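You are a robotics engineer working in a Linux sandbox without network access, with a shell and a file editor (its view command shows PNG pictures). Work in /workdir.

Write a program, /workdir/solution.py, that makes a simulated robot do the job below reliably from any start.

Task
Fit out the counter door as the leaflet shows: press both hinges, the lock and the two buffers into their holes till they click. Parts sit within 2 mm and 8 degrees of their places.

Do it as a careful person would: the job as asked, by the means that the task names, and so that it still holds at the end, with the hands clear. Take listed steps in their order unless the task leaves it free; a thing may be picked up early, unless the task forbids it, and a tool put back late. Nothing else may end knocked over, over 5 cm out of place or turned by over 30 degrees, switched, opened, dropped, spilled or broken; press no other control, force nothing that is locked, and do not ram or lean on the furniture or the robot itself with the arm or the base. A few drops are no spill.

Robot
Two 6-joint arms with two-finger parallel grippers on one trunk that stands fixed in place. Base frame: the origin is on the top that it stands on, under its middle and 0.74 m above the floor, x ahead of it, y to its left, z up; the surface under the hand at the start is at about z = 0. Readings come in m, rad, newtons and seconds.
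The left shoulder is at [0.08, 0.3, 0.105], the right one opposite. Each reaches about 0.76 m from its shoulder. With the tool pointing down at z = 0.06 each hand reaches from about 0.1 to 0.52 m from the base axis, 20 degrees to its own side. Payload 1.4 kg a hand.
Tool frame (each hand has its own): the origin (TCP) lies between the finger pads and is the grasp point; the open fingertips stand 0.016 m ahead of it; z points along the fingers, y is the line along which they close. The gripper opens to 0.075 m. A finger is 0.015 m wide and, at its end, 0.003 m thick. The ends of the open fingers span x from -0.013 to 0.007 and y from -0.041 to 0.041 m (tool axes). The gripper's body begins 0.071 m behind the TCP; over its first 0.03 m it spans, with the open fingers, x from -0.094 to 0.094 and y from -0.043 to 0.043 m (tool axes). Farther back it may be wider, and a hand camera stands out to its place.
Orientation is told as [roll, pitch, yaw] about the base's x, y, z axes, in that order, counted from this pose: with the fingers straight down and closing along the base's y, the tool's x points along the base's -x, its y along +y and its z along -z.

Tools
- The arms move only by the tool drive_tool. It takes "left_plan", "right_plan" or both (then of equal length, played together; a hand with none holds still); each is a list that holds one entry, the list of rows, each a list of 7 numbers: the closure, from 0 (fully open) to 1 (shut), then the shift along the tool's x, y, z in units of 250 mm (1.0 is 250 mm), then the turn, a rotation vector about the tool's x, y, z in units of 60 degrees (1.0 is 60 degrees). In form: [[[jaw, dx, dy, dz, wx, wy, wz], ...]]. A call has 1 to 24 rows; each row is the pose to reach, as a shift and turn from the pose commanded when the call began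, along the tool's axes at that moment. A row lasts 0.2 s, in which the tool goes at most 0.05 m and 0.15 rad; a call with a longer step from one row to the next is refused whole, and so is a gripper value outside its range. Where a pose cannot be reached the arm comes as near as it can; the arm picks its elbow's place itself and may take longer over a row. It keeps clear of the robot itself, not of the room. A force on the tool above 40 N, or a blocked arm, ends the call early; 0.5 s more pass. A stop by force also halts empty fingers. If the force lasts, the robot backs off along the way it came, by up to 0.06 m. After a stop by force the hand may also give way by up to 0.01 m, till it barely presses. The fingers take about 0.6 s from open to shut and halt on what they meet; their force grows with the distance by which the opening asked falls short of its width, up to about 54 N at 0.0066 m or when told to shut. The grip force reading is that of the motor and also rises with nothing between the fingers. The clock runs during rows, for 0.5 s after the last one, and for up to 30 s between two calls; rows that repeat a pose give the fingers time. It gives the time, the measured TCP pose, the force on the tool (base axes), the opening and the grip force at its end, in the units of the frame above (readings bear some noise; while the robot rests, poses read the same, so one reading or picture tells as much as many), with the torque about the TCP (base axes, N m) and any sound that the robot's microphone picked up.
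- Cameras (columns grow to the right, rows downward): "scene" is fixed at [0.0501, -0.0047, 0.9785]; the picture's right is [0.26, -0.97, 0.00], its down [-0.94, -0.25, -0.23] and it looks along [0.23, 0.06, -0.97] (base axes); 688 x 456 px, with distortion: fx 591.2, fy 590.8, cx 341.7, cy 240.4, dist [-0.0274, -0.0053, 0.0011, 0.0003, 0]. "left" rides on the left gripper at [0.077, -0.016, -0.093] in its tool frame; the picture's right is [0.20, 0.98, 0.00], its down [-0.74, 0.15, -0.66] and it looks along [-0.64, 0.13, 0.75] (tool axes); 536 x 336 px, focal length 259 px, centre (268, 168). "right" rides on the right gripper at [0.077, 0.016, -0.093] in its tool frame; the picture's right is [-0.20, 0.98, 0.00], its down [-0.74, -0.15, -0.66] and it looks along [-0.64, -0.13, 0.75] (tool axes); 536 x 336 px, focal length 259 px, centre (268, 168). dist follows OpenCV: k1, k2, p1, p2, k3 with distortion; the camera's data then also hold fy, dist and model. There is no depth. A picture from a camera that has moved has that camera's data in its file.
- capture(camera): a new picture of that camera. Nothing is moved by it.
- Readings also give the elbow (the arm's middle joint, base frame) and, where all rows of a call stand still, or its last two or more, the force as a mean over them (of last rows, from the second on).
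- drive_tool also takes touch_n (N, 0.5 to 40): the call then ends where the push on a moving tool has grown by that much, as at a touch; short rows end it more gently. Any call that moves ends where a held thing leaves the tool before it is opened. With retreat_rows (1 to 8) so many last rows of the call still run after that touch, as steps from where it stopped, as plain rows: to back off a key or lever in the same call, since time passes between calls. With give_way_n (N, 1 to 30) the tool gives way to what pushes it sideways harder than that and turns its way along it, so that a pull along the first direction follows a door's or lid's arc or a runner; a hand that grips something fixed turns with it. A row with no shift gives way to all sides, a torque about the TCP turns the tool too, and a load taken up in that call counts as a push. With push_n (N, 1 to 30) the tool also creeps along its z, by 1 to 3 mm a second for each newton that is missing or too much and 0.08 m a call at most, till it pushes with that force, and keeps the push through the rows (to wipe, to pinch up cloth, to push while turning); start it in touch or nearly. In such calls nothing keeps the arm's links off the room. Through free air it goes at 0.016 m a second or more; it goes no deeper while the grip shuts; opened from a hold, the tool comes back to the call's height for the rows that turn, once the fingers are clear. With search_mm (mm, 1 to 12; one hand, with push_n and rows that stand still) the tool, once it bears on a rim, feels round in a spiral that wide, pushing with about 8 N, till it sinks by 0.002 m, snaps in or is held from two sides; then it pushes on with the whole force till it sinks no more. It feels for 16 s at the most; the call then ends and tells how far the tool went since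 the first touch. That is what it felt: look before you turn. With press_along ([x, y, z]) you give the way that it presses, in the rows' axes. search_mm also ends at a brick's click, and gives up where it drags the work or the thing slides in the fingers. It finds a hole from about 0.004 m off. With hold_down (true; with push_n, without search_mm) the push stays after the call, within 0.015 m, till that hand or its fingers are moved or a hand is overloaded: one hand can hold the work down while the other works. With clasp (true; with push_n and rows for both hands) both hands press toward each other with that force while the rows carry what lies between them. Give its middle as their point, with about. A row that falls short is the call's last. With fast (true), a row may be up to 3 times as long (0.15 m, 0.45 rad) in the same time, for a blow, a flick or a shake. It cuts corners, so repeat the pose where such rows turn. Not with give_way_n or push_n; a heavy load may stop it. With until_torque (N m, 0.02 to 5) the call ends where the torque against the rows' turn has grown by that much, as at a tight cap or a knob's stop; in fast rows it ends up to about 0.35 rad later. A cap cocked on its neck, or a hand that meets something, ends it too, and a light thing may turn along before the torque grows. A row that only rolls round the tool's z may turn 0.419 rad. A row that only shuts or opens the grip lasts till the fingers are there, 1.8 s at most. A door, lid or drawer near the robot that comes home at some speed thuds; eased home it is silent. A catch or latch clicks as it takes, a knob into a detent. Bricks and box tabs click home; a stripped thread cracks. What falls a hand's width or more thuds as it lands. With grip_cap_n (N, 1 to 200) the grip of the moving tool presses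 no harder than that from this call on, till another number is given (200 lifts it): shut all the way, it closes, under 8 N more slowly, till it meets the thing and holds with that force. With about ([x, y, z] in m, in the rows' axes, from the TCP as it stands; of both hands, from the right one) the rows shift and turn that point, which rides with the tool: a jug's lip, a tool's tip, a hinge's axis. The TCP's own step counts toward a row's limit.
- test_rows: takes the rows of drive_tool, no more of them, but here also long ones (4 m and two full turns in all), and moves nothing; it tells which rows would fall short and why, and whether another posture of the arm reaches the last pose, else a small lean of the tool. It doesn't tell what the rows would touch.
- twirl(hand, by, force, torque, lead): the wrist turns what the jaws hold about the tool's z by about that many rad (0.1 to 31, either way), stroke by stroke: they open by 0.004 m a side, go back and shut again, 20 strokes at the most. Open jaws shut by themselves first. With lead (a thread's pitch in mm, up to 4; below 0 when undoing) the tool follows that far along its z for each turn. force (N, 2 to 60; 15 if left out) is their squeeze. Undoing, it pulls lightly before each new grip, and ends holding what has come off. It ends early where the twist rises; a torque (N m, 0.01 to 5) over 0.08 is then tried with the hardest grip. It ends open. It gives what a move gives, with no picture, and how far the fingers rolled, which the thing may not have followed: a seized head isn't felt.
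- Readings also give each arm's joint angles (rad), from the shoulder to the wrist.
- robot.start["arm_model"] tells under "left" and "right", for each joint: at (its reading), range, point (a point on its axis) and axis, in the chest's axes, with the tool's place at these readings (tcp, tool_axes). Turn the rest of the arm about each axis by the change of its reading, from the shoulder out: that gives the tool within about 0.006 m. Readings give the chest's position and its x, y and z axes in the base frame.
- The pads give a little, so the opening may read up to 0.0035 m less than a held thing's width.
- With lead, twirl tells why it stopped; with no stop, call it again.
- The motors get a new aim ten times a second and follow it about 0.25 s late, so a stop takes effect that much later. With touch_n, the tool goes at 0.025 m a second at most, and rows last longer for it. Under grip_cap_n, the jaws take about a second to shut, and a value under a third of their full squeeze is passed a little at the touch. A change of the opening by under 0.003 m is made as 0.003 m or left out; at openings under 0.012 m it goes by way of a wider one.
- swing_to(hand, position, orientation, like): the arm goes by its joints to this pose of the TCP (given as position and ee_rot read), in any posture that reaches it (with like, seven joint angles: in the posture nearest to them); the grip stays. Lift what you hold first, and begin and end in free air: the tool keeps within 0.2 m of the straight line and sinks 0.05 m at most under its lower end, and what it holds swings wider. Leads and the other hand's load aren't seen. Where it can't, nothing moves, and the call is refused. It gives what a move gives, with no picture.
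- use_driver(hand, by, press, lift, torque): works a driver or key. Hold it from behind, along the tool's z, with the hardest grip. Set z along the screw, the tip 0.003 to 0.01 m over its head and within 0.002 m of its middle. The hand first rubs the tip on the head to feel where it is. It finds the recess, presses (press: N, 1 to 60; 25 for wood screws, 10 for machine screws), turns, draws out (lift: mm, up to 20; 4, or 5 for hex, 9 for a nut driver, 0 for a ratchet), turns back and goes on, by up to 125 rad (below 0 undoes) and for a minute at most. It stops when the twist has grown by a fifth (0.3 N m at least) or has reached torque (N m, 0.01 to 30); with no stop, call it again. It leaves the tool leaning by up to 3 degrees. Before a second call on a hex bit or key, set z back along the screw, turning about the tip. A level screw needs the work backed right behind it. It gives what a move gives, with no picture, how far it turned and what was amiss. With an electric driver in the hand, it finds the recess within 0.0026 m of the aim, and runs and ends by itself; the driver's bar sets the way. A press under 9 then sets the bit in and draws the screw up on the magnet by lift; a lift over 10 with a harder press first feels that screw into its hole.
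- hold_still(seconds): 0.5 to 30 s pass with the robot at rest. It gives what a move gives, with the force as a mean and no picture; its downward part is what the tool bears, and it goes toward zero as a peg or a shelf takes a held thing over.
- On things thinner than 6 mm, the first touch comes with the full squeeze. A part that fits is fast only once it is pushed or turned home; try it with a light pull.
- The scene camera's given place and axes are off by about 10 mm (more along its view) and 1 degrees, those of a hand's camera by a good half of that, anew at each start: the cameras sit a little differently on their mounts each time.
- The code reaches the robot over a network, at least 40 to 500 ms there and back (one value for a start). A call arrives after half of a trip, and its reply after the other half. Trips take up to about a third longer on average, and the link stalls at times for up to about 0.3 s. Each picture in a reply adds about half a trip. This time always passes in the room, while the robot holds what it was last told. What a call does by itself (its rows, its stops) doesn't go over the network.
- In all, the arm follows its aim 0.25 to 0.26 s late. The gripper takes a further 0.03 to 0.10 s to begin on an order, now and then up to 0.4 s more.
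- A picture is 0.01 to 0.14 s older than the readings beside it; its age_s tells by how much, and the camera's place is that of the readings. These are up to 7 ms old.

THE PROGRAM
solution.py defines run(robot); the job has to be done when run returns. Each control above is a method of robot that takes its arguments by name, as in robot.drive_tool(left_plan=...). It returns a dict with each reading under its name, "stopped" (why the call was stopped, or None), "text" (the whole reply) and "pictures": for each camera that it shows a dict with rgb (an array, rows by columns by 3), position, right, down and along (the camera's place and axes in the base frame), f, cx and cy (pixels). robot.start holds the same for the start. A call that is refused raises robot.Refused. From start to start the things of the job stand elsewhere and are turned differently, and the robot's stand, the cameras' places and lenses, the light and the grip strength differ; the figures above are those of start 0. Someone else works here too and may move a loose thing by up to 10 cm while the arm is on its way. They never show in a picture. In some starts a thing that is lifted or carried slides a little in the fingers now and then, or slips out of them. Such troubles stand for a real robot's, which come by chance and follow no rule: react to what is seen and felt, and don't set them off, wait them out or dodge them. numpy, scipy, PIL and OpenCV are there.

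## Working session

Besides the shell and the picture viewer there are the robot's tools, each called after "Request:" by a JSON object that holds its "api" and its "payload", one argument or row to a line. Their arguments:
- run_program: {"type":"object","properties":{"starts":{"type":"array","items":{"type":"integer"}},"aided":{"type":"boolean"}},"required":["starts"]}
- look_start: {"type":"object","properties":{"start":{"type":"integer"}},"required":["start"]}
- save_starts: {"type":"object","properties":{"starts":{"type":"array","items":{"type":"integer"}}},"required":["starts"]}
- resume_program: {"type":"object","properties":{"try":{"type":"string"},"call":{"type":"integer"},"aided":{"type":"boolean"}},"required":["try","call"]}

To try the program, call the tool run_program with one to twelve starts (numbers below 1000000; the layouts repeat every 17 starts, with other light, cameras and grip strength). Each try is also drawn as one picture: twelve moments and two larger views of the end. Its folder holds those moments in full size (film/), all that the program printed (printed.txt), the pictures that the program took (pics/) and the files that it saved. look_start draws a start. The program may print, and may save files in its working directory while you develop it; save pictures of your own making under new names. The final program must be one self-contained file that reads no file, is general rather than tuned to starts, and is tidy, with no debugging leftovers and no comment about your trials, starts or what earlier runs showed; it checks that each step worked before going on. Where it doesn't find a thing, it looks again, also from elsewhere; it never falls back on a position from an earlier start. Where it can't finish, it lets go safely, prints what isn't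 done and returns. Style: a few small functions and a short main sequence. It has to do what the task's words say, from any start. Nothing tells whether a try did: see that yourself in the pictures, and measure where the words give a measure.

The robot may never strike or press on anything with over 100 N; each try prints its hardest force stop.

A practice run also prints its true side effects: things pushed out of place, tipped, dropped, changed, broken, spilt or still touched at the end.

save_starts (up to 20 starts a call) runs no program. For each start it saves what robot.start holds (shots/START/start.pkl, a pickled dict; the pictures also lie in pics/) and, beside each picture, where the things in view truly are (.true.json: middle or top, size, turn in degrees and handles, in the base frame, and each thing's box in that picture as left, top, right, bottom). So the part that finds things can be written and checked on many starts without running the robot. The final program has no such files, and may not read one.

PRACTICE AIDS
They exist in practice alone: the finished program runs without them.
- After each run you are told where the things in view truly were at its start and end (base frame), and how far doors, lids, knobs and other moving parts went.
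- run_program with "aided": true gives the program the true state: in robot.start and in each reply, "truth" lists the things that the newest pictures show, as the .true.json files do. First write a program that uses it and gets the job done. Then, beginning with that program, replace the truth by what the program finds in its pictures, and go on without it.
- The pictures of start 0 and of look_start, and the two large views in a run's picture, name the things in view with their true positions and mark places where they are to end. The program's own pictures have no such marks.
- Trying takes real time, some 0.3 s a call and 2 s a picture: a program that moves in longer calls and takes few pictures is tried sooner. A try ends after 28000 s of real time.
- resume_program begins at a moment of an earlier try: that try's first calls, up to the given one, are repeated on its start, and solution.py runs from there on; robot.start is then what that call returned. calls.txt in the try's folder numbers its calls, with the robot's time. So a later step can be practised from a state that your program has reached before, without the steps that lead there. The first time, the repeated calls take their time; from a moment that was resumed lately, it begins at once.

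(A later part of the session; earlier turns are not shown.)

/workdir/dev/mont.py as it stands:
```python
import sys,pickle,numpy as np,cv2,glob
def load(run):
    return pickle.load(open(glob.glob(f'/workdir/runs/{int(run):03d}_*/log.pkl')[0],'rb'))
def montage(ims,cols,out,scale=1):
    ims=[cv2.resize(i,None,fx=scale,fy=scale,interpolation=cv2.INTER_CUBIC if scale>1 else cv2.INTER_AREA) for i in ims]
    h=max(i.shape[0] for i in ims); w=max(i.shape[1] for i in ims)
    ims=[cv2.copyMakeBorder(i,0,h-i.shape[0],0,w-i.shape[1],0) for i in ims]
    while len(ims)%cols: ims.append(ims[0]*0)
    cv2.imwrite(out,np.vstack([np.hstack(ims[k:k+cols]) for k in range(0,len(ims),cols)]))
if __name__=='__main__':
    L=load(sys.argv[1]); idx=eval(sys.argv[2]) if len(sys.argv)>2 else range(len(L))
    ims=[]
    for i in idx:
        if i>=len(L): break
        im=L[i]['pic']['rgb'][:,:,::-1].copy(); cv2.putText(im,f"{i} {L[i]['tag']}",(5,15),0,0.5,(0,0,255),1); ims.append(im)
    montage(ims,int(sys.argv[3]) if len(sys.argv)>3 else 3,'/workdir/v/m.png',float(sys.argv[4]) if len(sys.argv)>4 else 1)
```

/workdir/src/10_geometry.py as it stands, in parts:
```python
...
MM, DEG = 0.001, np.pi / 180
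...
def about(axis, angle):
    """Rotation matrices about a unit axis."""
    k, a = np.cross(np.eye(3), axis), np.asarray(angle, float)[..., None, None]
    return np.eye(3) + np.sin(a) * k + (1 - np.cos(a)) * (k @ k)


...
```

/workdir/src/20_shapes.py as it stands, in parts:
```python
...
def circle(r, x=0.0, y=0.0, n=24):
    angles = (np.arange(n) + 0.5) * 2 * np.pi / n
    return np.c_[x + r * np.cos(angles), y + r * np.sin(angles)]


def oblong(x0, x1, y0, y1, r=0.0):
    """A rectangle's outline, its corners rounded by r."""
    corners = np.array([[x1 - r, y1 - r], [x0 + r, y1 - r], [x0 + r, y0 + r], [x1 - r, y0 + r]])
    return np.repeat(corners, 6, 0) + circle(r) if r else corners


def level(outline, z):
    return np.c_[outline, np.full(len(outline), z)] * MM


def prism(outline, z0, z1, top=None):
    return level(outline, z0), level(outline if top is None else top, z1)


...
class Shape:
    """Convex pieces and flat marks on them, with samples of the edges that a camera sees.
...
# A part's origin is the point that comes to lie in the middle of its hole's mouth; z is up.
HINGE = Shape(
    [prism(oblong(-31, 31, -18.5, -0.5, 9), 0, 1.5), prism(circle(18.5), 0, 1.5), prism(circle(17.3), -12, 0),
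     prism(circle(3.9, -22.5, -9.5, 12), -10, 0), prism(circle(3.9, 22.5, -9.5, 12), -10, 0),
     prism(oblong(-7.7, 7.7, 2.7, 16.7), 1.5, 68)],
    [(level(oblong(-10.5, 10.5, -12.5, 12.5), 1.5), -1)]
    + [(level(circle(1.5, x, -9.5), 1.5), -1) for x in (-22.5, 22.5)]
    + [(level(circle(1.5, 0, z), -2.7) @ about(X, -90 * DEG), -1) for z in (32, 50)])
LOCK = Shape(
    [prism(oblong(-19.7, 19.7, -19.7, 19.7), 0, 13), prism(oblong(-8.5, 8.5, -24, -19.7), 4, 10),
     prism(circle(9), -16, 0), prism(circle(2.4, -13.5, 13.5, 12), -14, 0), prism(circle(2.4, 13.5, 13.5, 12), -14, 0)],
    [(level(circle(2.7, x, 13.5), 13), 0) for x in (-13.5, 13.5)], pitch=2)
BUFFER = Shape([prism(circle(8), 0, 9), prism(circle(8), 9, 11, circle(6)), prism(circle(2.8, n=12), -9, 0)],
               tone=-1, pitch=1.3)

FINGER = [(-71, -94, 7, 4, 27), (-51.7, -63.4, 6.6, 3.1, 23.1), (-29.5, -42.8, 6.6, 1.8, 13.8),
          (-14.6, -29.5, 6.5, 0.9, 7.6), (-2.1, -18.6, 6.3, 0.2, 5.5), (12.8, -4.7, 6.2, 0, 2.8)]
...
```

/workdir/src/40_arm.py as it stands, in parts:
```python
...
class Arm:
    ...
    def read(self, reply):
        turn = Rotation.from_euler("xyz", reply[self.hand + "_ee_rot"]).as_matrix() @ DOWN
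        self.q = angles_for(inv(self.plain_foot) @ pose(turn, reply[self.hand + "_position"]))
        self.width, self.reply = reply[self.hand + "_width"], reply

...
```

```bash
cd /workdir; cat src/50_bench.py src/60_survey.py
```

```text
# ---------------------------------------------------------------- the bench: what stands where, and how to get about

class Trouble(Exception):
    """A step did not work out."""


class Thing:
    def __init__(self, name, shape, T):
        self.name, self.shape, self.pose = name, shape, T

    @property
    def centre(self):
        return carry(self.pose, self.shape.centre)[0]

    def boxes(self, grow=0.0):
        return placed(self.pose, self.shape.boxes, grow)

    def solids(self, grow=0.0):
        return placed(self.pose, self.shape.solids, grow)


TABLE = np.array([[0.0, 0, 1, 0]])
MAST = [box([-0.055, -0.055, 0], [0.055, 0.055, 0.12]), beam(0.1 * Z, np.array([-0.2, 0, 0.6]), 0.03)]
EFFORT = np.array([1.0, 1.0, 0.8, 0.5, 0.4, 0.25])


class Bench:
    def __init__(self, robot):
        self.robot, self.arms = robot, [Arm(robot, "left"), Arm(robot, "right")]
        self.door, self.boards, self.leaflet, self.parts, self.views = None, [], [], [], []
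        self.headroom, self.dice = 0.1, np.random.default_rng(1)

    @property
    def slabs(self):
        return ([self.door] if self.door else []) + self.boards

    def other(self, arm):
        return self.arms[arm is self.arms[0]]

    def obstacles(self, *skipped):
        """Solids for all that stands on the bench; headroom covers what has not been found yet."""
        things = [thing for thing in self.slabs + self.parts if thing not in skipped]
        return [TABLE - [0, 0, 0, self.headroom]] + MAST + self.leaflet + [s for t in things for s in t.boxes()]

    def blockers(self, *skipped):
        things = [thing for thing in self.slabs + self.parts if thing not in skipped]
        return self.leaflet + [s for t in things for s in t.boxes(-0.5 * MM)]

    def room(self, arm, q, solids, opening=None):
        """The gap between the arm, at each of these joint angles, and the solids."""
        centres, radii = arm.balls(q, arm.opening if opening is None else opening)
        foot = beam(arm.foot[:3, 3] * [1, 1, 0], arm.foot[:3, 3], 0.04)
        return (distance(solids + [foot], centres) - radii).min(-1)

    def route(self, arm, goal, margin):
        """Corners of a free way to the goal, or None; near its ends it may be as tight as they are."""
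        solids = self.obstacles(arm.load) + self.other(arm).solids()
        ends = np.array([arm.q, goal])
        tight = self.room(arm, ends, solids) - 2 * MM

        def free(q):
            away = norm((q[:, None] - ends) * EFFORT, axis=2)
            return self.room(arm, q, solids) > np.minimum((tight + 0.05 * away).min(1), margin)

        def passable(a, b):
            return free(np.linspace(a, b, int(norm((b - a) * EFFORT) / 0.025) + 3)).all()

        if passable(*ends):
            return [goal]
        share = np.clip(self.dice.uniform(-0.3, 1.3, (500, 1)), 0, 1)
        nodes = ends[0] + share * (ends[1] - ends[0]) + self.dice.normal([0, -0.1, -0.1, 0, 0, 0], 0.5, (500, 6)) \
            * self.dice.uniform(0.1, 1, (500, 1))
        nodes = nodes[slack(nodes) > 0.02]
        nodes = np.vstack([ends, nodes[free(nodes)][:120]])
        cost, sound = norm((nodes[:, None] - nodes) * EFFORT, axis=2) ** 1.2 + 0.1, set()
        cost[0, 1] = cost[1, 0] = 0
        for _ in range(600):
            after, path = dijkstra(cost, indices=1, return_predecessors=True)[1], [0]
            if after[0] < 0:
                break
            while path[-1] != 1:
                path.append(after[path[-1]])
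            for a, b in zip(path, path[1:]):
                if (a, b) not in sound and not passable(nodes[a], nodes[b]):
                    cost[a, b] = cost[b, a] = 0
                    break
                sound.add((a, b))
            else:
                return list(nodes[path[1:]])
        return None

    def travel(self, arm, goal):
        for margin in (0.025, 0.015, 0.008):
            corners = self.route(arm, goal, margin)
            if corners:
                break
        else:
            raise Trouble(f"no free way for the {arm.hand} arm")
        way = np.vstack([arm.q] + corners)
        way = np.vstack([np.linspace(a, b, 3)[1:] for a, b in zip(way, way[1:])])
        stopped = arm.follow(way, stride=0.035 if arm.load else 0.045, rest=5)
        if stopped:
            raise Trouble(stopped)

    def park(self, arm):
        rest = np.array([0.35 * arm.side, -0.55, 1.25, 1.2, 0, 0])
        if np.abs(arm.q - rest).max() > 0.1:
            self.travel(arm, rest)

    def snap(self, arm):
        """A picture from a hand's camera."""
        picture = self.robot.capture(camera=arm.hand)["pictures"][arm.hand]
        view = View(picture, arm.tool() @ arm.mount, arm.finger_solids(1.5 * MM))
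        view.blockers += placed(arm.tool(), [PALM]) + arm.link_solids()[:3] + self.other(arm).solids() + MAST
        view.arm, view.q, view.aim, view.width = arm, arm.q, arm.aim, arm.width
        return view

    def look_from(self, arm, q):
        self.park(self.other(arm))
        self.travel(arm, q)
        self.views.append(self.snap(arm))
        return self.views[-1]

    def overview(self):
        """A picture from the scene camera."""
        picture = self.robot.capture(camera="scene")["pictures"]["scene"]
        return View(picture, camera_pose(picture), [s for arm in self.arms for s in arm.solids()] + MAST)

    def glimpses(self, arm, q, points):
        """How well, from 0 to 1, the arm's camera would see each point from each joint pose."""
        tools = arm.tool(q, q)
        in_tool, eyes = carry(inv(tools), points), (tools @ arm.mount)[:, None, :3, 3]
        ahead = carry(inv(arm.mount), in_tool)
        seen = (np.abs(ahead[..., :2]) < ahead[..., 2:] * [0.98, 0.6]).all(-1)
        hand = [s for finger, T in finger_poses(np.eye(4), arm.opening) for s in placed(T, finger.solids, 2 * MM)]
        seen[seen] = ~crosses(hand + [PALM], in_tool[seen], arm.mount[:3, 3]) & ~crosses(
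            self.blockers() + MAST, *(np.broadcast_to(ends, in_tool.shape)[seen] for ends in (points, eyes)))
        return seen * unit(eyes - points)[..., 2] / (1 + (norm(eyes - points, axis=-1) / 0.42) ** 4)

    def scan(self, arm, points, count, near, far):
        """Take pictures that between them show the points best."""
        targets = points[self.dice.choice(len(points), 5)] * 0.6 + points.mean(0) * 0.4
        q = np.vstack([self.outlooks(arm, target, near, far, 50)[:40] for target in targets])
        if not len(q):
            return
        quality, need, chosen = self.glimpses(arm, q, points), np.ones(len(points)), []
        for _ in range(count):
            novelty = np.minimum(norm(q[:, None] - ([arm.q] + chosen), axis=2).min(1), 1)
            best = (quality @ need * novelty).argmax()
            chosen.append(q[best])
            need *= 1 - 0.7 * quality[best]
        for goal in in_order(chosen, arm.q):
            self.look_from(arm, goal)

    def outlooks(self, arm, target, near, far, lowest, margin=0.02, skipped=()):
        """Joint angles from which the arm's camera sees a point, from at least some degrees above it."""
        count = 1500
        heading, roll = self.dice.uniform(0, 2 * np.pi, (2, count))
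        sight = about(Z, heading) @ about(Y, (180 - self.dice.uniform(0, 90 - lowest, count)) * DEG)
        eyes = target - sight[:, :, 2] * self.dice.uniform(near, far, (count, 1))
        q = arm.solve(pose(sight @ about(Z, roll) @ about(X, -0.28), eyes) @ inv(arm.mount))
        fit = (slack(q) > 0.06) & ~crosses(self.blockers(*skipped) + MAST, eyes, target + 5 * MM * Z)
        q = q[fit][:300]
        return q[self.room(arm, q, self.obstacles() + self.other(arm).solids()) > margin] if len(q) else q


def varied(q, count, start):
    """Some of the joint poses that differ most."""
    chosen = [start]
    for _ in range(min(count, len(q))):
        chosen.append(q[norm((q[:, None] - chosen) * [1, 1, 1, 1, 1, 0.5], axis=2).min(1).argmax()])
    return in_order(chosen[1:], start)


def in_order(goals, start):
    order, rest = [start], list(goals)
    while rest:
        order.append(rest.pop(int(norm((np.array(rest) - order[-1]) * EFFORT, axis=1).argmin())))
    return order[1:]
# ---------------------------------------------------------------- the survey: slabs, leaflet and the arms' own errors

Sighting = namedtuple("Sighting", "view slab relative firmness")
FLAT = spread_of([0.01, 0.01, 10], [30, 30, 0.01])


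def spun(T, angles):
    """The pose turned about the upright through its origin."""
    return pose(about(Z, angles) @ T[:3, :3], T[:3, 3])


def flat_shifts(reach, step):
    return lattice(span(reach, step), span(reach, step), [0])


def register(view, slab, reach, flips=(0,)):
    """Where a slab seems to lie in one view whose camera is only roughly known, and how well it fits."""
    turns = lattice(np.array(flips), span(9 * DEG, 3 * DEG)).sum(1)
    rough = sweep([view], slab.shape, spun(slab.pose, turns), flat_shifts(reach, 4 * MM), spread=4, keep=3)
    fits = [refine([view], slab.shape, T, spread_of(4, 20), reaches=(9, 6, 4, 3, 2, 1.5)) for T in rough]
    return max(((agreement([view], slab.shape, T)[0], T) for T in fits), key=lambda fit: fit[0])


def sighting(view, slab, T, blockers=()):
    """A slab's fitted pose as seen from the camera, with how firmly the picture fixes each part of it."""
    rows = pull(view, view.match(view.edges(slab.shape, T, blockers), 1.5), T, T, 1.5)[:, :6]
    return Sighting(view, slab, inv(view.camera) @ T, np.linalg.qr(rows, mode="r") * np.sqrt(200 / (len(rows) + 60)))


def adjust(bench, sightings):
    """Find the arms' errors and the slabs' places that best explain the sightings."""
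    slabs, were = bench.slabs, np.array([slab.pose for slab in bench.slabs])
    groups = [(arm, [s for s in sightings if s.view.arm is arm]) for arm in bench.arms]
    groups = [(arm, *map(np.array, zip(*[(s.view.q, s.view.aim, s.relative, s.firmness, slabs.index(s.slab))
                                         for s in own]))) for arm, own in groups if own]

    def misses(x):
        out, places = [x], were @ twist(FLAT * np.pad(x[50:].reshape(-1, 3), ((0, 0), (2, 1))))
        for arm, errors in zip(bench.arms, x[:50].reshape(2, 25)):
            arm.set_errors(errors)
        for slab, T in zip(slabs, places):
            slab.pose = T
        for arm, q, aim, relative, firmness, which in groups:
            miss = (firmness @ untwist(inv(arm.tool(q, aim) @ arm.mount @ relative) @ places[which])[..., None])[..., 0]
            size = norm(miss, axis=1, keepdims=True) / 3 + 1e-9
            out.append((miss * np.sqrt(np.log1p(size ** 2)) / size).ravel())
            if arm.mount_seen is not None:
                out.append(arm.mount_firmness @ untwist(arm.mount_seen @ inv(arm.mount)))
        return np.concatenate(out)

    x = np.r_[np.ravel([arm.errors for arm in bench.arms]), np.zeros(3 * len(slabs))]
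    misses(least_squares(misses, x, max_nfev=25).x)
    for view in bench.views:
        view.camera = view.arm.tool(view.q, view.aim) @ view.arm.mount
```

```bash
cd /workdir; cat dev/build.sh dev/wrap.py dev/truthworld.py dev/e5.py dev/lib.py
```

```text
#!/bin/bash
# usage: build.sh [dev files...]  (none: final)
cd /workdir
for f in src/[0-9]*.py; do cat $f; echo; echo; done | sed -e :a -e '/^\n*$/{$d;N;ba' -e '}' > solution.py
for f in "$@"; do echo; echo; cat dev/$f; done >> solution.py
python -m py_compile solution.py && wc -l solution.py
# ======== dev wrapper
import pickle, time, traceback
NOTES = []
def note(**kw): NOTES.append(dict(kw, call=len(CALLS)))
CALLS = []
class Tap:
    def __init__(s, robot): s.r = robot; s.start = robot.start; s.Refused = robot.Refused; s.clock = 0
    def __getattr__(s, name):
        def call(**kw):
            try: out = getattr(s.r, name)(**kw)
            except s.r.Refused as e:
                CALLS.append((name, kw, {'refused': str(e)})); print('REFUSED', name, str(e)[:200]); raise
            keep = dict(out)
            keep['pictures'] = {k: dict(p, rgb=cv2.imencode('.png', p['rgb'])[1]) for k, p in (out.get('pictures') or {}).items()}
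            CALLS.append((name, kw, keep)); s.clock = out.get('clock', s.clock)
            return out
        return call
_run = run
def run(robot):
    np.set_printoptions(precision=2, suppress=True, linewidth=200)
    t = time.process_time(); tap = Tap(robot)
    try: _run(tap)
    except Exception: print(traceback.format_exc()[-1500:])
    finally:
        pickle.dump(dict(start=robot.start, calls=CALLS, notes=NOTES), open('log.pkl', 'wb'))
        print('cpu %.0f s, sim %.0f s, calls %d, pictures %d' % (time.process_time() - t, tap.clock, len(CALLS), sum(c[0] == 'capture' for c in CALLS)))
def leaflet_solids(T):
    return placed(T, [hull(np.array([[x, y, z] for x in (-0.215, 0.215) for y, z in ((-0.005, 0), (0.15, 0.27), (0.2, 0.27), (0.2, 0))]))])
def from_truth(bench, things):
    bench.boards, bench.parts = [], []
    for t in things:
        R = about(Z, t['yaw'] * DEG); c = np.array(t['centre'])
        if 'blank' in t['name']: bench.door = Thing('door', DOOR, pose(R, [c[0], c[1], SLAB_TOP]))
        if 'parts board' in t['name']: bench.boards.append(Thing('board', BOARD, pose(R, [c[0], c[1], SLAB_TOP])))
        if 'leaflet' in t['name']: bench.leaflet = leaflet_solids(pose(R, [c[0], c[1], 0]) @ pose(at=[0, -0.0965, 0]))
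def run(robot):
    bench = Bench(robot)
    bench.leaflet = [s for a in np.arange(-60, 61, 20) * DEG for s in leaflet_solids(pose(about(Z, a)) @ pose(about(Z, -90 * DEG), 0.44 * X))]
    for arm in bench.arms:
        arm.sync(); arm.follow([np.r_[arm.q[0], -0.55, 0.9, 1.5, 0, 0]])
    for arm in bench.arms: bench.park(arm)
    bench.overview()
    for arm in bench.arms:
        bench.scan(arm, lattice(np.arange(0.1, 0.5, 0.04), arm.side * np.arange(-0.08, 0.4, 0.04), [0.02]), 3, 0.3, 0.42)
    from_truth(bench, robot.start['truth'])
    seen = []
    for arm in bench.arms[::-1]:
        for goal in varied(bench.outlooks(arm, bench.door.pose[:3, 3], 0.22, 0.36, 45), 4, arm.q):
            v = bench.look_from(arm, goal)
            score, T = register(v, bench.door, 0.04)
            if score > 0.5: seen.append(sighting(v, bench.door, T))
    adjust(bench, seen)
    for arm, board in zip(bench.arms, sorted(bench.boards, key=lambda b: -b.pose[1, 3])):
        bench.scan(arm, carry(board.pose, lattice(span(0.13, 0.026), span(0.16, 0.026), [0.004])), 4, 0.22, 0.33)
    bench.headroom = 0.0
    things = [t for t in robot.start['truth'] if any(k in t['name'] for k in ('concealed', 'brass', 'buffer'))]
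    for t in things:
        c = np.array(t['centre']); bench.parts.append(Thing(t['name'], Shape([prism(oblong(-35, 35, -35, 35), 0, 1000 * t['foot_top_z'][1])], edges=False, marks=[(level(circle(3), 0), 0)]), pose(at=[c[0], c[1], 0])))
    n = len(bench.views)
    for arm in bench.arms[::-1]:
        for t, p in zip(things, bench.parts):
            c = np.array(t['centre'])
            if (c[1] > 0.1) == (arm.side > 0):
                for goal in varied(bench.outlooks(arm, c, 0.15, 0.19, 35, 0.025, (p,)), 2, arm.q): bench.look_from(arm, goal).tag = t['name']
    for arm in bench.arms:
        q = bench.outlooks(arm, bench.door.pose[:3, 3], 0.2, 0.25, 70)
        bench.look_from(arm, q[0]); arm.set_jaws(0.016); arm.play([arm.aim] * 3); bench.views.append(bench.snap(arm))
    for v in bench.views: note(hand=v.arm.hand, q=v.q, aim=v.aim, width=v.width, tag=getattr(v, 'tag', ''))
import glob,pickle,json,time,sys
for _f in sorted(glob.glob('/workdir/src/[0-9]*.py')):
    exec(compile(open(_f).read(),_f,'exec'))
from mont import load,montage
np.set_printoptions(precision=2,suppress=True,linewidth=200)
def draw(view,items,scale=3,centre=None,half=70,gamma=0.7):
    im=(255*(view.rgb[:,:,::-1]/255.)**gamma).astype('u1')
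    o=np.zeros(2)
    if centre is not None:
        c=view.project(np.array(centre,float).reshape(1,3))[0].round().astype(int); o=c-half
        im=cv2.warpAffine(im,np.array([[1,0,-o[0]],[0,1,-o[1]]],float),(2*half,2*half))
    im=cv2.resize(im,None,fx=scale,fy=scale,interpolation=cv2.INTER_CUBIC)
    for k,(shape,T,bl) in enumerate(items):
        for p in view.edges(shape,T,bl).pixel:
            cv2.circle(im,tuple((((p-o+.5)*scale-.5)*16).astype(int)),12,[(0,255,0),(0,0,255),(255,0,0),(255,0,255),(255,255,0)][k%5],-1,16,4)
    return im
def text(im,s): cv2.putText(im,s,(3,14),0,.5,(0,0,0),3); cv2.putText(im,s,(3,14),0,.5,(0,255,255),1); return im
exec(open('/workdir/dev/truthworld.py').read())
class Fake:
    class Refused(Exception): pass
def getlog(run,start=None):
    f=glob.glob(f'/workdir/runs/{int(run):03d}_start{"*" if start is None else start}/log.pkl')[0]
    L=pickle.load(open(f,'rb'))
    for c in L['calls']:
        for p in c[2].get('pictures',{}).values(): p['rgb']=cv2.imdecode(p['rgb'],1)
    return L
class Replay(Fake):
    def __init__(s,L): s.L=L; s.start=L['start']; s.n=0
    def __getattr__(s,name):
        def call(**kw):
            if s.n>=len(s.L['calls']): raise EOFError
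            c=s.L['calls'][s.n]; s.n+=1
            assert c[0]==name,(s.n,c[0],name)
            if 'refused' in c[2]: raise s.Refused(c[2]['refused'])
            return c[2]
        return call
def views_of(L):
    """bench + all hand views of a log (uncalibrated)"""
    r=Replay(L); b=Bench(r); V=[]; b.scene=[]; last={}
    for n,(name,kw,out) in enumerate(L['calls']):
        if name=='capture':
            if kw['camera']=='scene': r.n=n; b.scene.append(b.overview()); continue
            arm=b.arms[kw['camera']=='right']; r.n=n; v=b.snap(arm); v.n=n; v.q_read=getattr(arm,'q_read',arm.q); v.last=last.get(arm.hand); V.append(v)
        elif 'left_position' in out:
            for arm in b.arms:
                q=arm.q; arm.read(out); arm.q_read=arm.q
                if name=='swing_to' and kw['hand']==arm.hand: arm.aim=angles_for(inv(arm.plain_foot)@pose(Rotation.from_euler('xyz',kw['orientation']).as_matrix()@DOWN,kw['position']))
                if arm.hand+'_plan' in kw:
                    row=np.array(kw[arm.hand+'_plan'][0][-1]); arm.opening=OPEN*(1-row[0])
                    arm.aim=arm.q if out['stopped'] else angles_for(inv(arm.plain_foot)@arm.plain(arm.aim)@twist(np.r_[row[4:]*60*DEG,row[1:4]*.25]))
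                if arm.hand+'_plan' in kw: last[arm.hand]=arm.q-q
    return b,V
def plot(series,title='',size=(300,260),line=False):
    im=np.full((size[1],size[0],3),255,'u1'); A=np.vstack([np.c_[x,y] for x,y in series]); lo,hi=A.min(0),A.max(0); hi=hi+1e-9
    f=lambda p:((p-lo)/(hi-lo)*[size[0]-40,-(size[1]-50)]+[20,size[1]-22]).astype(int)
    o=f(np.zeros(2)); cv2.line(im,(int(np.clip(o[0],-9,9999)),0),(int(np.clip(o[0],-9,9999)),size[1]),(200,)*3); cv2.line(im,(0,int(np.clip(o[1],-9,9999))),(size[0],int(np.clip(o[1],-9,9999))),(200,)*3)
    for k,(x,y) in enumerate(series):
        c=[(0,0,255),(0,160,0),(255,0,0),(200,0,200),(0,160,200),(160,160,0)][k%6]; P=f(np.c_[x,y])
        for p in P: cv2.circle(im,tuple(map(int,p)),2,c,-1)
        if line: cv2.polylines(im,[P.astype('i4')],False,c)
    cv2.putText(im,title+' y %.2f..%.2f'%(lo[1],hi[1]),(3,12),0,.42,0); cv2.putText(im,'x %.2f..%.2f'%(lo[0],hi[0]),(3,size[1]-4),0,.42,0); cv2.rectangle(im,(0,0),(size[0]-1,size[1]-1),0)
    return im
```

View /workdir/start0/pics/000_scene.png

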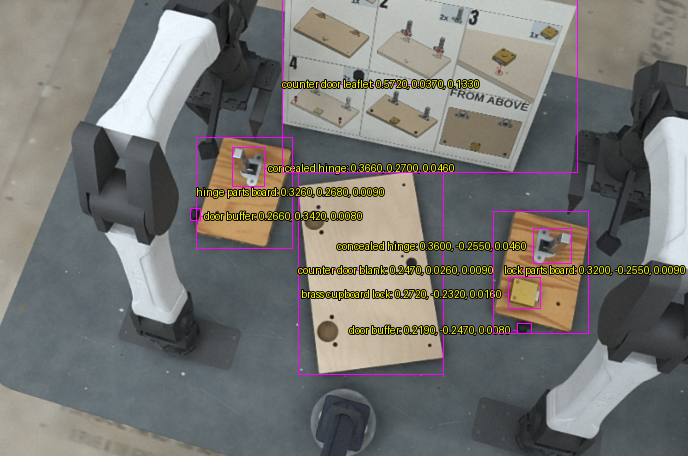

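```bash
cd /workdir; ls runs | head -80; cat dev/t9.py dev/t3.py dev/t10.py; python - <<'E'
import pickle
L=pickle.load(open('/workdir/runs/010_start0/log.pkl','rb'))
for t in L['start']['truth']: print(t)
E
ls /tmp/*.pkl
```

```text
003_start12
004_start0
005_start0
006_start0
007_start0
008_start0
008_start17
009_start0
009_start1
009_start12
010_start0
010_start1
010_start11
010_start12
010_start15
010_start2
010_start21
010_start3
010_start4
010_start7
010_start8
010_start9
from lib import *
ST=(0, 1, 2, 3, 4, 7, 8, 9, 11, 12, 15, 21); C=[]
for st in ST:
    b=pickle.load(open(f'/tmp/b10_{st}.pkl','rb')); L=pickle.load(open(f'../runs/010_start{st}/log.pkl','rb'))
    for v in b.views[14:]:
        for t in v.truth:
            k=[n for n in ('concealed','brass','buffer') if n in t['name']]
            if not k: continue
            c=np.array(t['centre']); 
            if norm(c-v.eye)<0.21 and v.sees(c[None],border=45)[0]: C.append(dict(st=st,v=v,kind=k[0],t=t,bl=[s for x in b.slabs for s in x.boxes(-.5*MM)]))
    for v in b.views: v.arm=None
pickle.dump(C,open('/tmp/close.pkl','wb'))
from collections import Counter; print(Counter((c['kind'],round(c['t']['tilt']/10)) for c in C))
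for kind,n in (('concealed',10),('brass',10),('buffer',15)):
    S=[c for c in C if c['kind']==kind]; S=S[::max(1,len(S)//n)][:n]; ims=[]
    for c in S:
        h={'concealed':64,'brass':53,'buffer':32}[kind]
        ims.append(text(draw(c['v'],[],320/2/h if kind!='brass' else 3,c['t']['centre'],h),'%d y%d t%d'%(c['st'],c['t']['yaw'],c['t']['tilt'])))
    montage(ims,5,f'../v/{kind}.png')
cv2.imwrite('../v/m.png',np.vstack([cv2.resize(i,(1600,i.shape[0])) for i in map(cv2.imread,('../v/concealed.png','../v/brass.png'))]))
from lib import *
for st in (0, 1, 2, 3, 4, 7, 8, 9, 11, 12, 15, 21):
    L=getlog(10,st); b,V=views_of(L); from_truth(b,L['start']['truth']); b.views=V; b.truth=L['start']['truth']
    for v in V: v.truth=L['calls'][v.n][2]['truth']
    d=np.array([v.q-v.q_read for v in V]).std(0)/DEG
    seen=[]
    for v in V[:14]:
        s,T=register(v,b.door,0.04); v.maps={}
        if s>.6: seen.append(sighting(v,b.door,T))
    adjust(b,seen)
    for it in range(2):
        seen=[]
        for v in V:
            for slab in b.slabs:
                T=refine([v],slab.shape,slab.pose,spread_of(2,8),reaches=(6,4,2,1.5)); a,c=agreement([v],slab.shape,T)
                if a>.55 and c>50: seen.append(sighting(v,slab,T))
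            v.maps={}
        adjust(b,seen)
    r=np.array([norm(s.firmness@untwist(inv(s.view.camera@s.relative)@s.slab.pose)) for s in seen])
    print(st,len(seen),d,np.percentile(r,[50,80,95,100]))
    for arm in b.arms: print('  ',arm.errors.round(1))
    b.robot=None; b.seen=seen
    for a in b.arms: a.robot=None; a.reply=None
    pickle.dump(b,open(f'/tmp/b10_{st}.pkl','wb'))
from lib import *
C=pickle.load(open('/tmp/close.pkl','rb')); kind=sys.argv[1]
def hinge(p):
    return Shape([prism(oblong(-p['ex'], p['ex'], p['ey0'], p['ey1'], (p['ey1']-p['ey0'])/2-.01), 0, p['ft']), prism(circle(p['fr']), 0, p['ft']), prism(circle(p['cr']), -p['cd'], 0),
     prism(circle(p['dr'], -22.5, -9.5, 12), -p['dd'], 0), prism(circle(p['dr'], 22.5, -9.5, 12), -p['dd'], 0),
     prism(oblong(-p['bx'], p['bx'], p['by0'], p['by1']), p['ft'], p['bz'])]+[prism(oblong(*sorted((s*p['lx0'],s*p['lx1'])),p['ly'],p['by0']),p['ft'],p['lz']) for s in(-1,1)],
    [(level(oblong(-p['rx'], p['rx'], p['ry0'], p['ry1']), p['ft']), -1)] + [(level(circle(p['sr'], x, -9.5), p['ft']), -1) for x in (-22.5, 22.5)]
    + [(level(circle(p['tr'], 0, z), -p['by0']) @ about(X, -90 * DEG), -1) for z in (p['z1'], p['z2'])])
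def lock(p):
    return Shape([prism(oblong(-p['x'], p['x'], -p['y0'], p['y1']), 0, p['h']), prism(oblong(-p['lx'], p['lx'], -p['ly'], -p['y0']), p['lz0'], p['lz1']),
     prism(circle(9), -16, 0), prism(circle(2.4, -13.5, 13.5, 12), -14, 0), prism(circle(2.4, 13.5, 13.5, 12), -14, 0)],
    [(level(circle(p['mr'], x, p['my']), p['h']), -1) for x in (-p['mx'], p['mx'])], pitch=2)
def buffer(p):
    return Shape([prism(circle(p['r']), 0, p['h1']), prism(circle(p['r']), p['h1'], p['h'], circle(p['r2'])), prism(circle(p['sr'], n=12), -p['sl'], 0)], tone=-1, pitch=1.3)
make,P={'concealed':(hinge,dict(ex=31.2,ey0=-18.5,ey1=-.5,ft=1.,fr=18.5,cr=17.3,cd=12,dr=4,dd=10,bx=8,by0=1.5,by1=16.3,bz=68,rx=11.5,ry0=-13,ry1=13,sr=3.6,tr=2.8,z1=32,z2=50,lx0=4.5,lx1=6.5,ly=-7,lz=12)),
 'brass':(lock,dict(x=19.8,y0=19.8,y1=19.8,h=13,lx=8.5,ly=24,lz0=4,lz1=10,mr=2.7,mx=13.5,my=13.5)),'buffer':(buffer,dict(r=8,h1=9,h=11,r2=6,sr=2.8,sl=9))}[kind]
S=make(P); F=[]
for c in C:
    if c['kind']!=kind: continue
    t=c['t']; v=c['v']; tl=t['tilt']; yaws=np.arange(0,360,10)*DEG
    if tl<8: R=about(Z,np.array([t['yaw']*DEG]))
    elif kind=='buffer': R=about(Z,yaws)@about(X,tl*DEG)
    else: R=about(Z,yaws)@about(X,-tl*DEG if tl<100 else tl*DEG)
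    Ts=pose(R,np.array(t['centre'])-R@S.centre)
    best=max(((agreement([v],S,T,c['bl'])[0],T) for T in (refine([v],S,T,spread_of(2,2),c['bl']) for T in sweep([v],S,Ts,flat_shifts(.018,.001),c['bl'],keep=3))),key=lambda f:f[0]); v.maps={}
    F.append([c,best[1],best[1],best[0]])
print(np.array([f[3] for f in F])); F=[f for f in F if f[3]>.4]
keys=list(P); P0=dict(P)
for it in range(12):
    S=make(P); D=[]
    for k in keys:
        for d in (.01,-.01,.002):
            S2=make(dict(P,**{k:P[k]+d}))
            if S2.at.shape==S.at.shape and abs(S2.at-S.at).max()<1e-4: D.append((S2.at-S.at)/d); break
        else: D.append(S.at*0)
    D=np.array(D); ix={tuple(a):i for i,a in enumerate(S.at)}; A=[np.c_[np.eye(len(keys)),[P[k]-P0[k] for k in keys]]*1.0]; ag=[]
    for f in F:
        c,T,T0,_=f; v=c['v']; dbt=spread_of([1.5,1.5,5],[5,5,1.0]); T=f[1]=refine([v],S,T,dbt,c['bl'],reaches=(2,1.5),expected=T0); m=v.match(v.edges(S,T,c['bl']),1.5); i=[ix[tuple(a)] for a in m.at]
        fr=pose(at=carry(T,S.centre)[0]); rows=pull(v,m,T,fr,1.5); loc=(rows[:,3:6]@T[:3,:3]); Jp=np.einsum('nj,knj->nk',loc,D[:,i])
        pr=np.c_[np.eye(6),np.zeros((6,len(keys))),untwist(inv(fr)@T@inv(T0)@fr)]/dbt[:,None]
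        A.append(np.linalg.qr(np.r_[np.c_[rows[:,:6],Jp,rows[:,6]],pr],mode='r')[6:,6:]); ag.append(np.mean(m.weight*np.exp(-(v.misses(m,T)/.6)**2)))
    A=np.vstack(A); dx=np.linalg.lstsq(A[:,:-1],-A[:,-1],rcond=None)[0]
    for k,d in zip(keys,dx): P[k]+=d*1.8
    print(round(np.mean(ag),3),{k:round(float(P[k]),1) for k in keys})
h={'concealed':64,'brass':53,'buffer':32}[kind]
montage([draw(f[0]['v'],[(S,f[1],f[0]['bl'])],200/h,carry(f[1],S.centre),h) for f in F[::max(1,len(F)//8)][:7]+F[-5:][:1]],4,f'../v/{kind}.png')
montage([draw(f[0]['v'],[(S,f[1],f[0]['bl'])],266/h,carry(f[1],S.centre),h) for f in [F[i] for i in (0,9,21,24,27,29)]],3,f'../v/m.png')
{'name': 'counter door blank', 'centre': [0.247, 0.026, 0.009], 'size': [0.32, 0.2, 0.018], 'yaw': 22.0, 'tilt': 0, 'foot_top_z': [0.0, 0.018]}
{'name': 'concealed hinge', 'centre': [0.366, 0.27, 0.046], 'size': [0.062, 0.037, 0.08], 'yaw': 2.0, 'tilt': 1, 'foot_top_z': [0.006, 0.086]}
{'name': 'concealed hinge', 'centre': [0.36, -0.255, 0.046], 'size': [0.062, 0.037, 0.08], 'yaw': -180.0, 'tilt': 1, 'foot_top_z': [0.006, 0.086]}
{'name': 'brass cupboard lock', 'centre': [0.272, -0.232, 0.016], 'size': [0.04, 0.044, 0.03], 'yaw': 0.0, 'tilt': 0, 'foot_top_z': [0.002, 0.031]}
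{'name': 'door buffer', 'centre': [0.266, 0.342, 0.008], 'size': [0.016, 0.016, 0.02], 'yaw': -149.0, 'tilt': 90, 'foot_top_z': [0.0, 0.016]}
{'name': 'door buffer', 'centre': [0.219, -0.247, 0.008], 'size': [0.016, 0.016, 0.02], 'yaw': 112.0, 'tilt': 90, 'foot_top_z': [0.0, 0.016]}
{'name': 'hinge parts board', 'centre': [0.326, 0.268, 0.009], 'size': [0.125, 0.18, 0.018], 'yaw': -88.0, 'tilt': 0, 'foot_top_z': [0.0, 0.018]}
{'name': 'lock parts board', 'centre': [0.32, -0.255, 0.009], 'size': [0.125, 0.18, 0.018], 'yaw': -90.0, 'tilt': 0, 'foot_top_z': [0.0, 0.018]}
{'name': 'counter door leaflet', 'centre': [0.572, 0.037, 0.133], 'size': [0.42, 0.193, 0.265], 'yaw': -88.0, 'tilt': 0, 'foot_top_z': [0.0, 0.265]}
/tmp/b10_0.pkl
/tmp/b10_1.pkl
/tmp/b10_11.pkl
/tmp/b10_12.pkl
/tmp/b10_15.pkl
/tmp/b10_2.pkl
/tmp/b10_21.pkl
/tmp/b10_3.pkl
/tmp/b10_4.pkl
/tmp/b10_7.pkl
/tmp/b10_8.pkl
/tmp/b10_9.pkl
/tmp/close.pkl
```

```bash
cd /workdir/dev; python t9.py; cat > /tmp/ed.py <<'E'
s=open('/workdir/src/20_shapes.py').read()
a=s.index('HINGE = Shape('); b=s.index('FINGER = [')
s=s[:a]+'''HINGE = Shape(
    [prism(oblong(-31.3, 31.3, -18.6, -0.4, 9), 0, 1.2), prism(circle(18.6), 0, 1.2), prism(circle(17.4), -12, 0),
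     prism(circle(3.9, -22.5, -9.5, 12), -10, 0), prism(circle(3.9, 22.5, -9.5, 12), -10, 0),
     prism(oblong(-7.7, 7.7, 1.5, 16.1), 1.2, 67.2)],
    [(level(oblong(-10.4, 10.4, -13, 13), 1.2), -1)]
    + [(level(circle(3.7, x, -9.5), 1.2), -1) for x in (-22.5, 22.5)]
    + [(level(circle(3.1, 0, z), -1.5) @ about(X, -90 * DEG), -1) for z in (31.7, 49.7)])
LOCK = Shape(
    [prism(oblong(-19.7, 19.7, -19.7, 19.7), 0, 13), prism(oblong(-8.5, 8.5, -24.3, -19.7), 3.9, 9.5),
     prism(circle(9.3), -16, 0), prism(circle(2.4, -13.5, 13.5, 12), -13, 0), prism(circle(2.4, 13.5, 13.5, 12), -13, 0)],
    [(level(circle(2.8, x, 13.6), 13), -1) for x in (-13.6, 13.6)], pitch=2)
BUFFER = Shape([prism(circle(7.9), 0, 9.1), prism(circle(7.9), 9.1, 11.3, circle(6.1)), prism(circle(2.8, n=12), -8.7, 0)],
               tone=-1, pitch=1.3)

'''+s[b:]
open('/workdir/src/20_shapes.py','w').write(s)
E
python /tmp/ed.py
```

```text
Counter({('buffer', 9): 38, ('concealed', 0): 32, ('brass', 0): 27, ('buffer', 18): 5, ('concealed', 9): 4, ('buffer', 0): 3, ('buffer', 12): 2})
```

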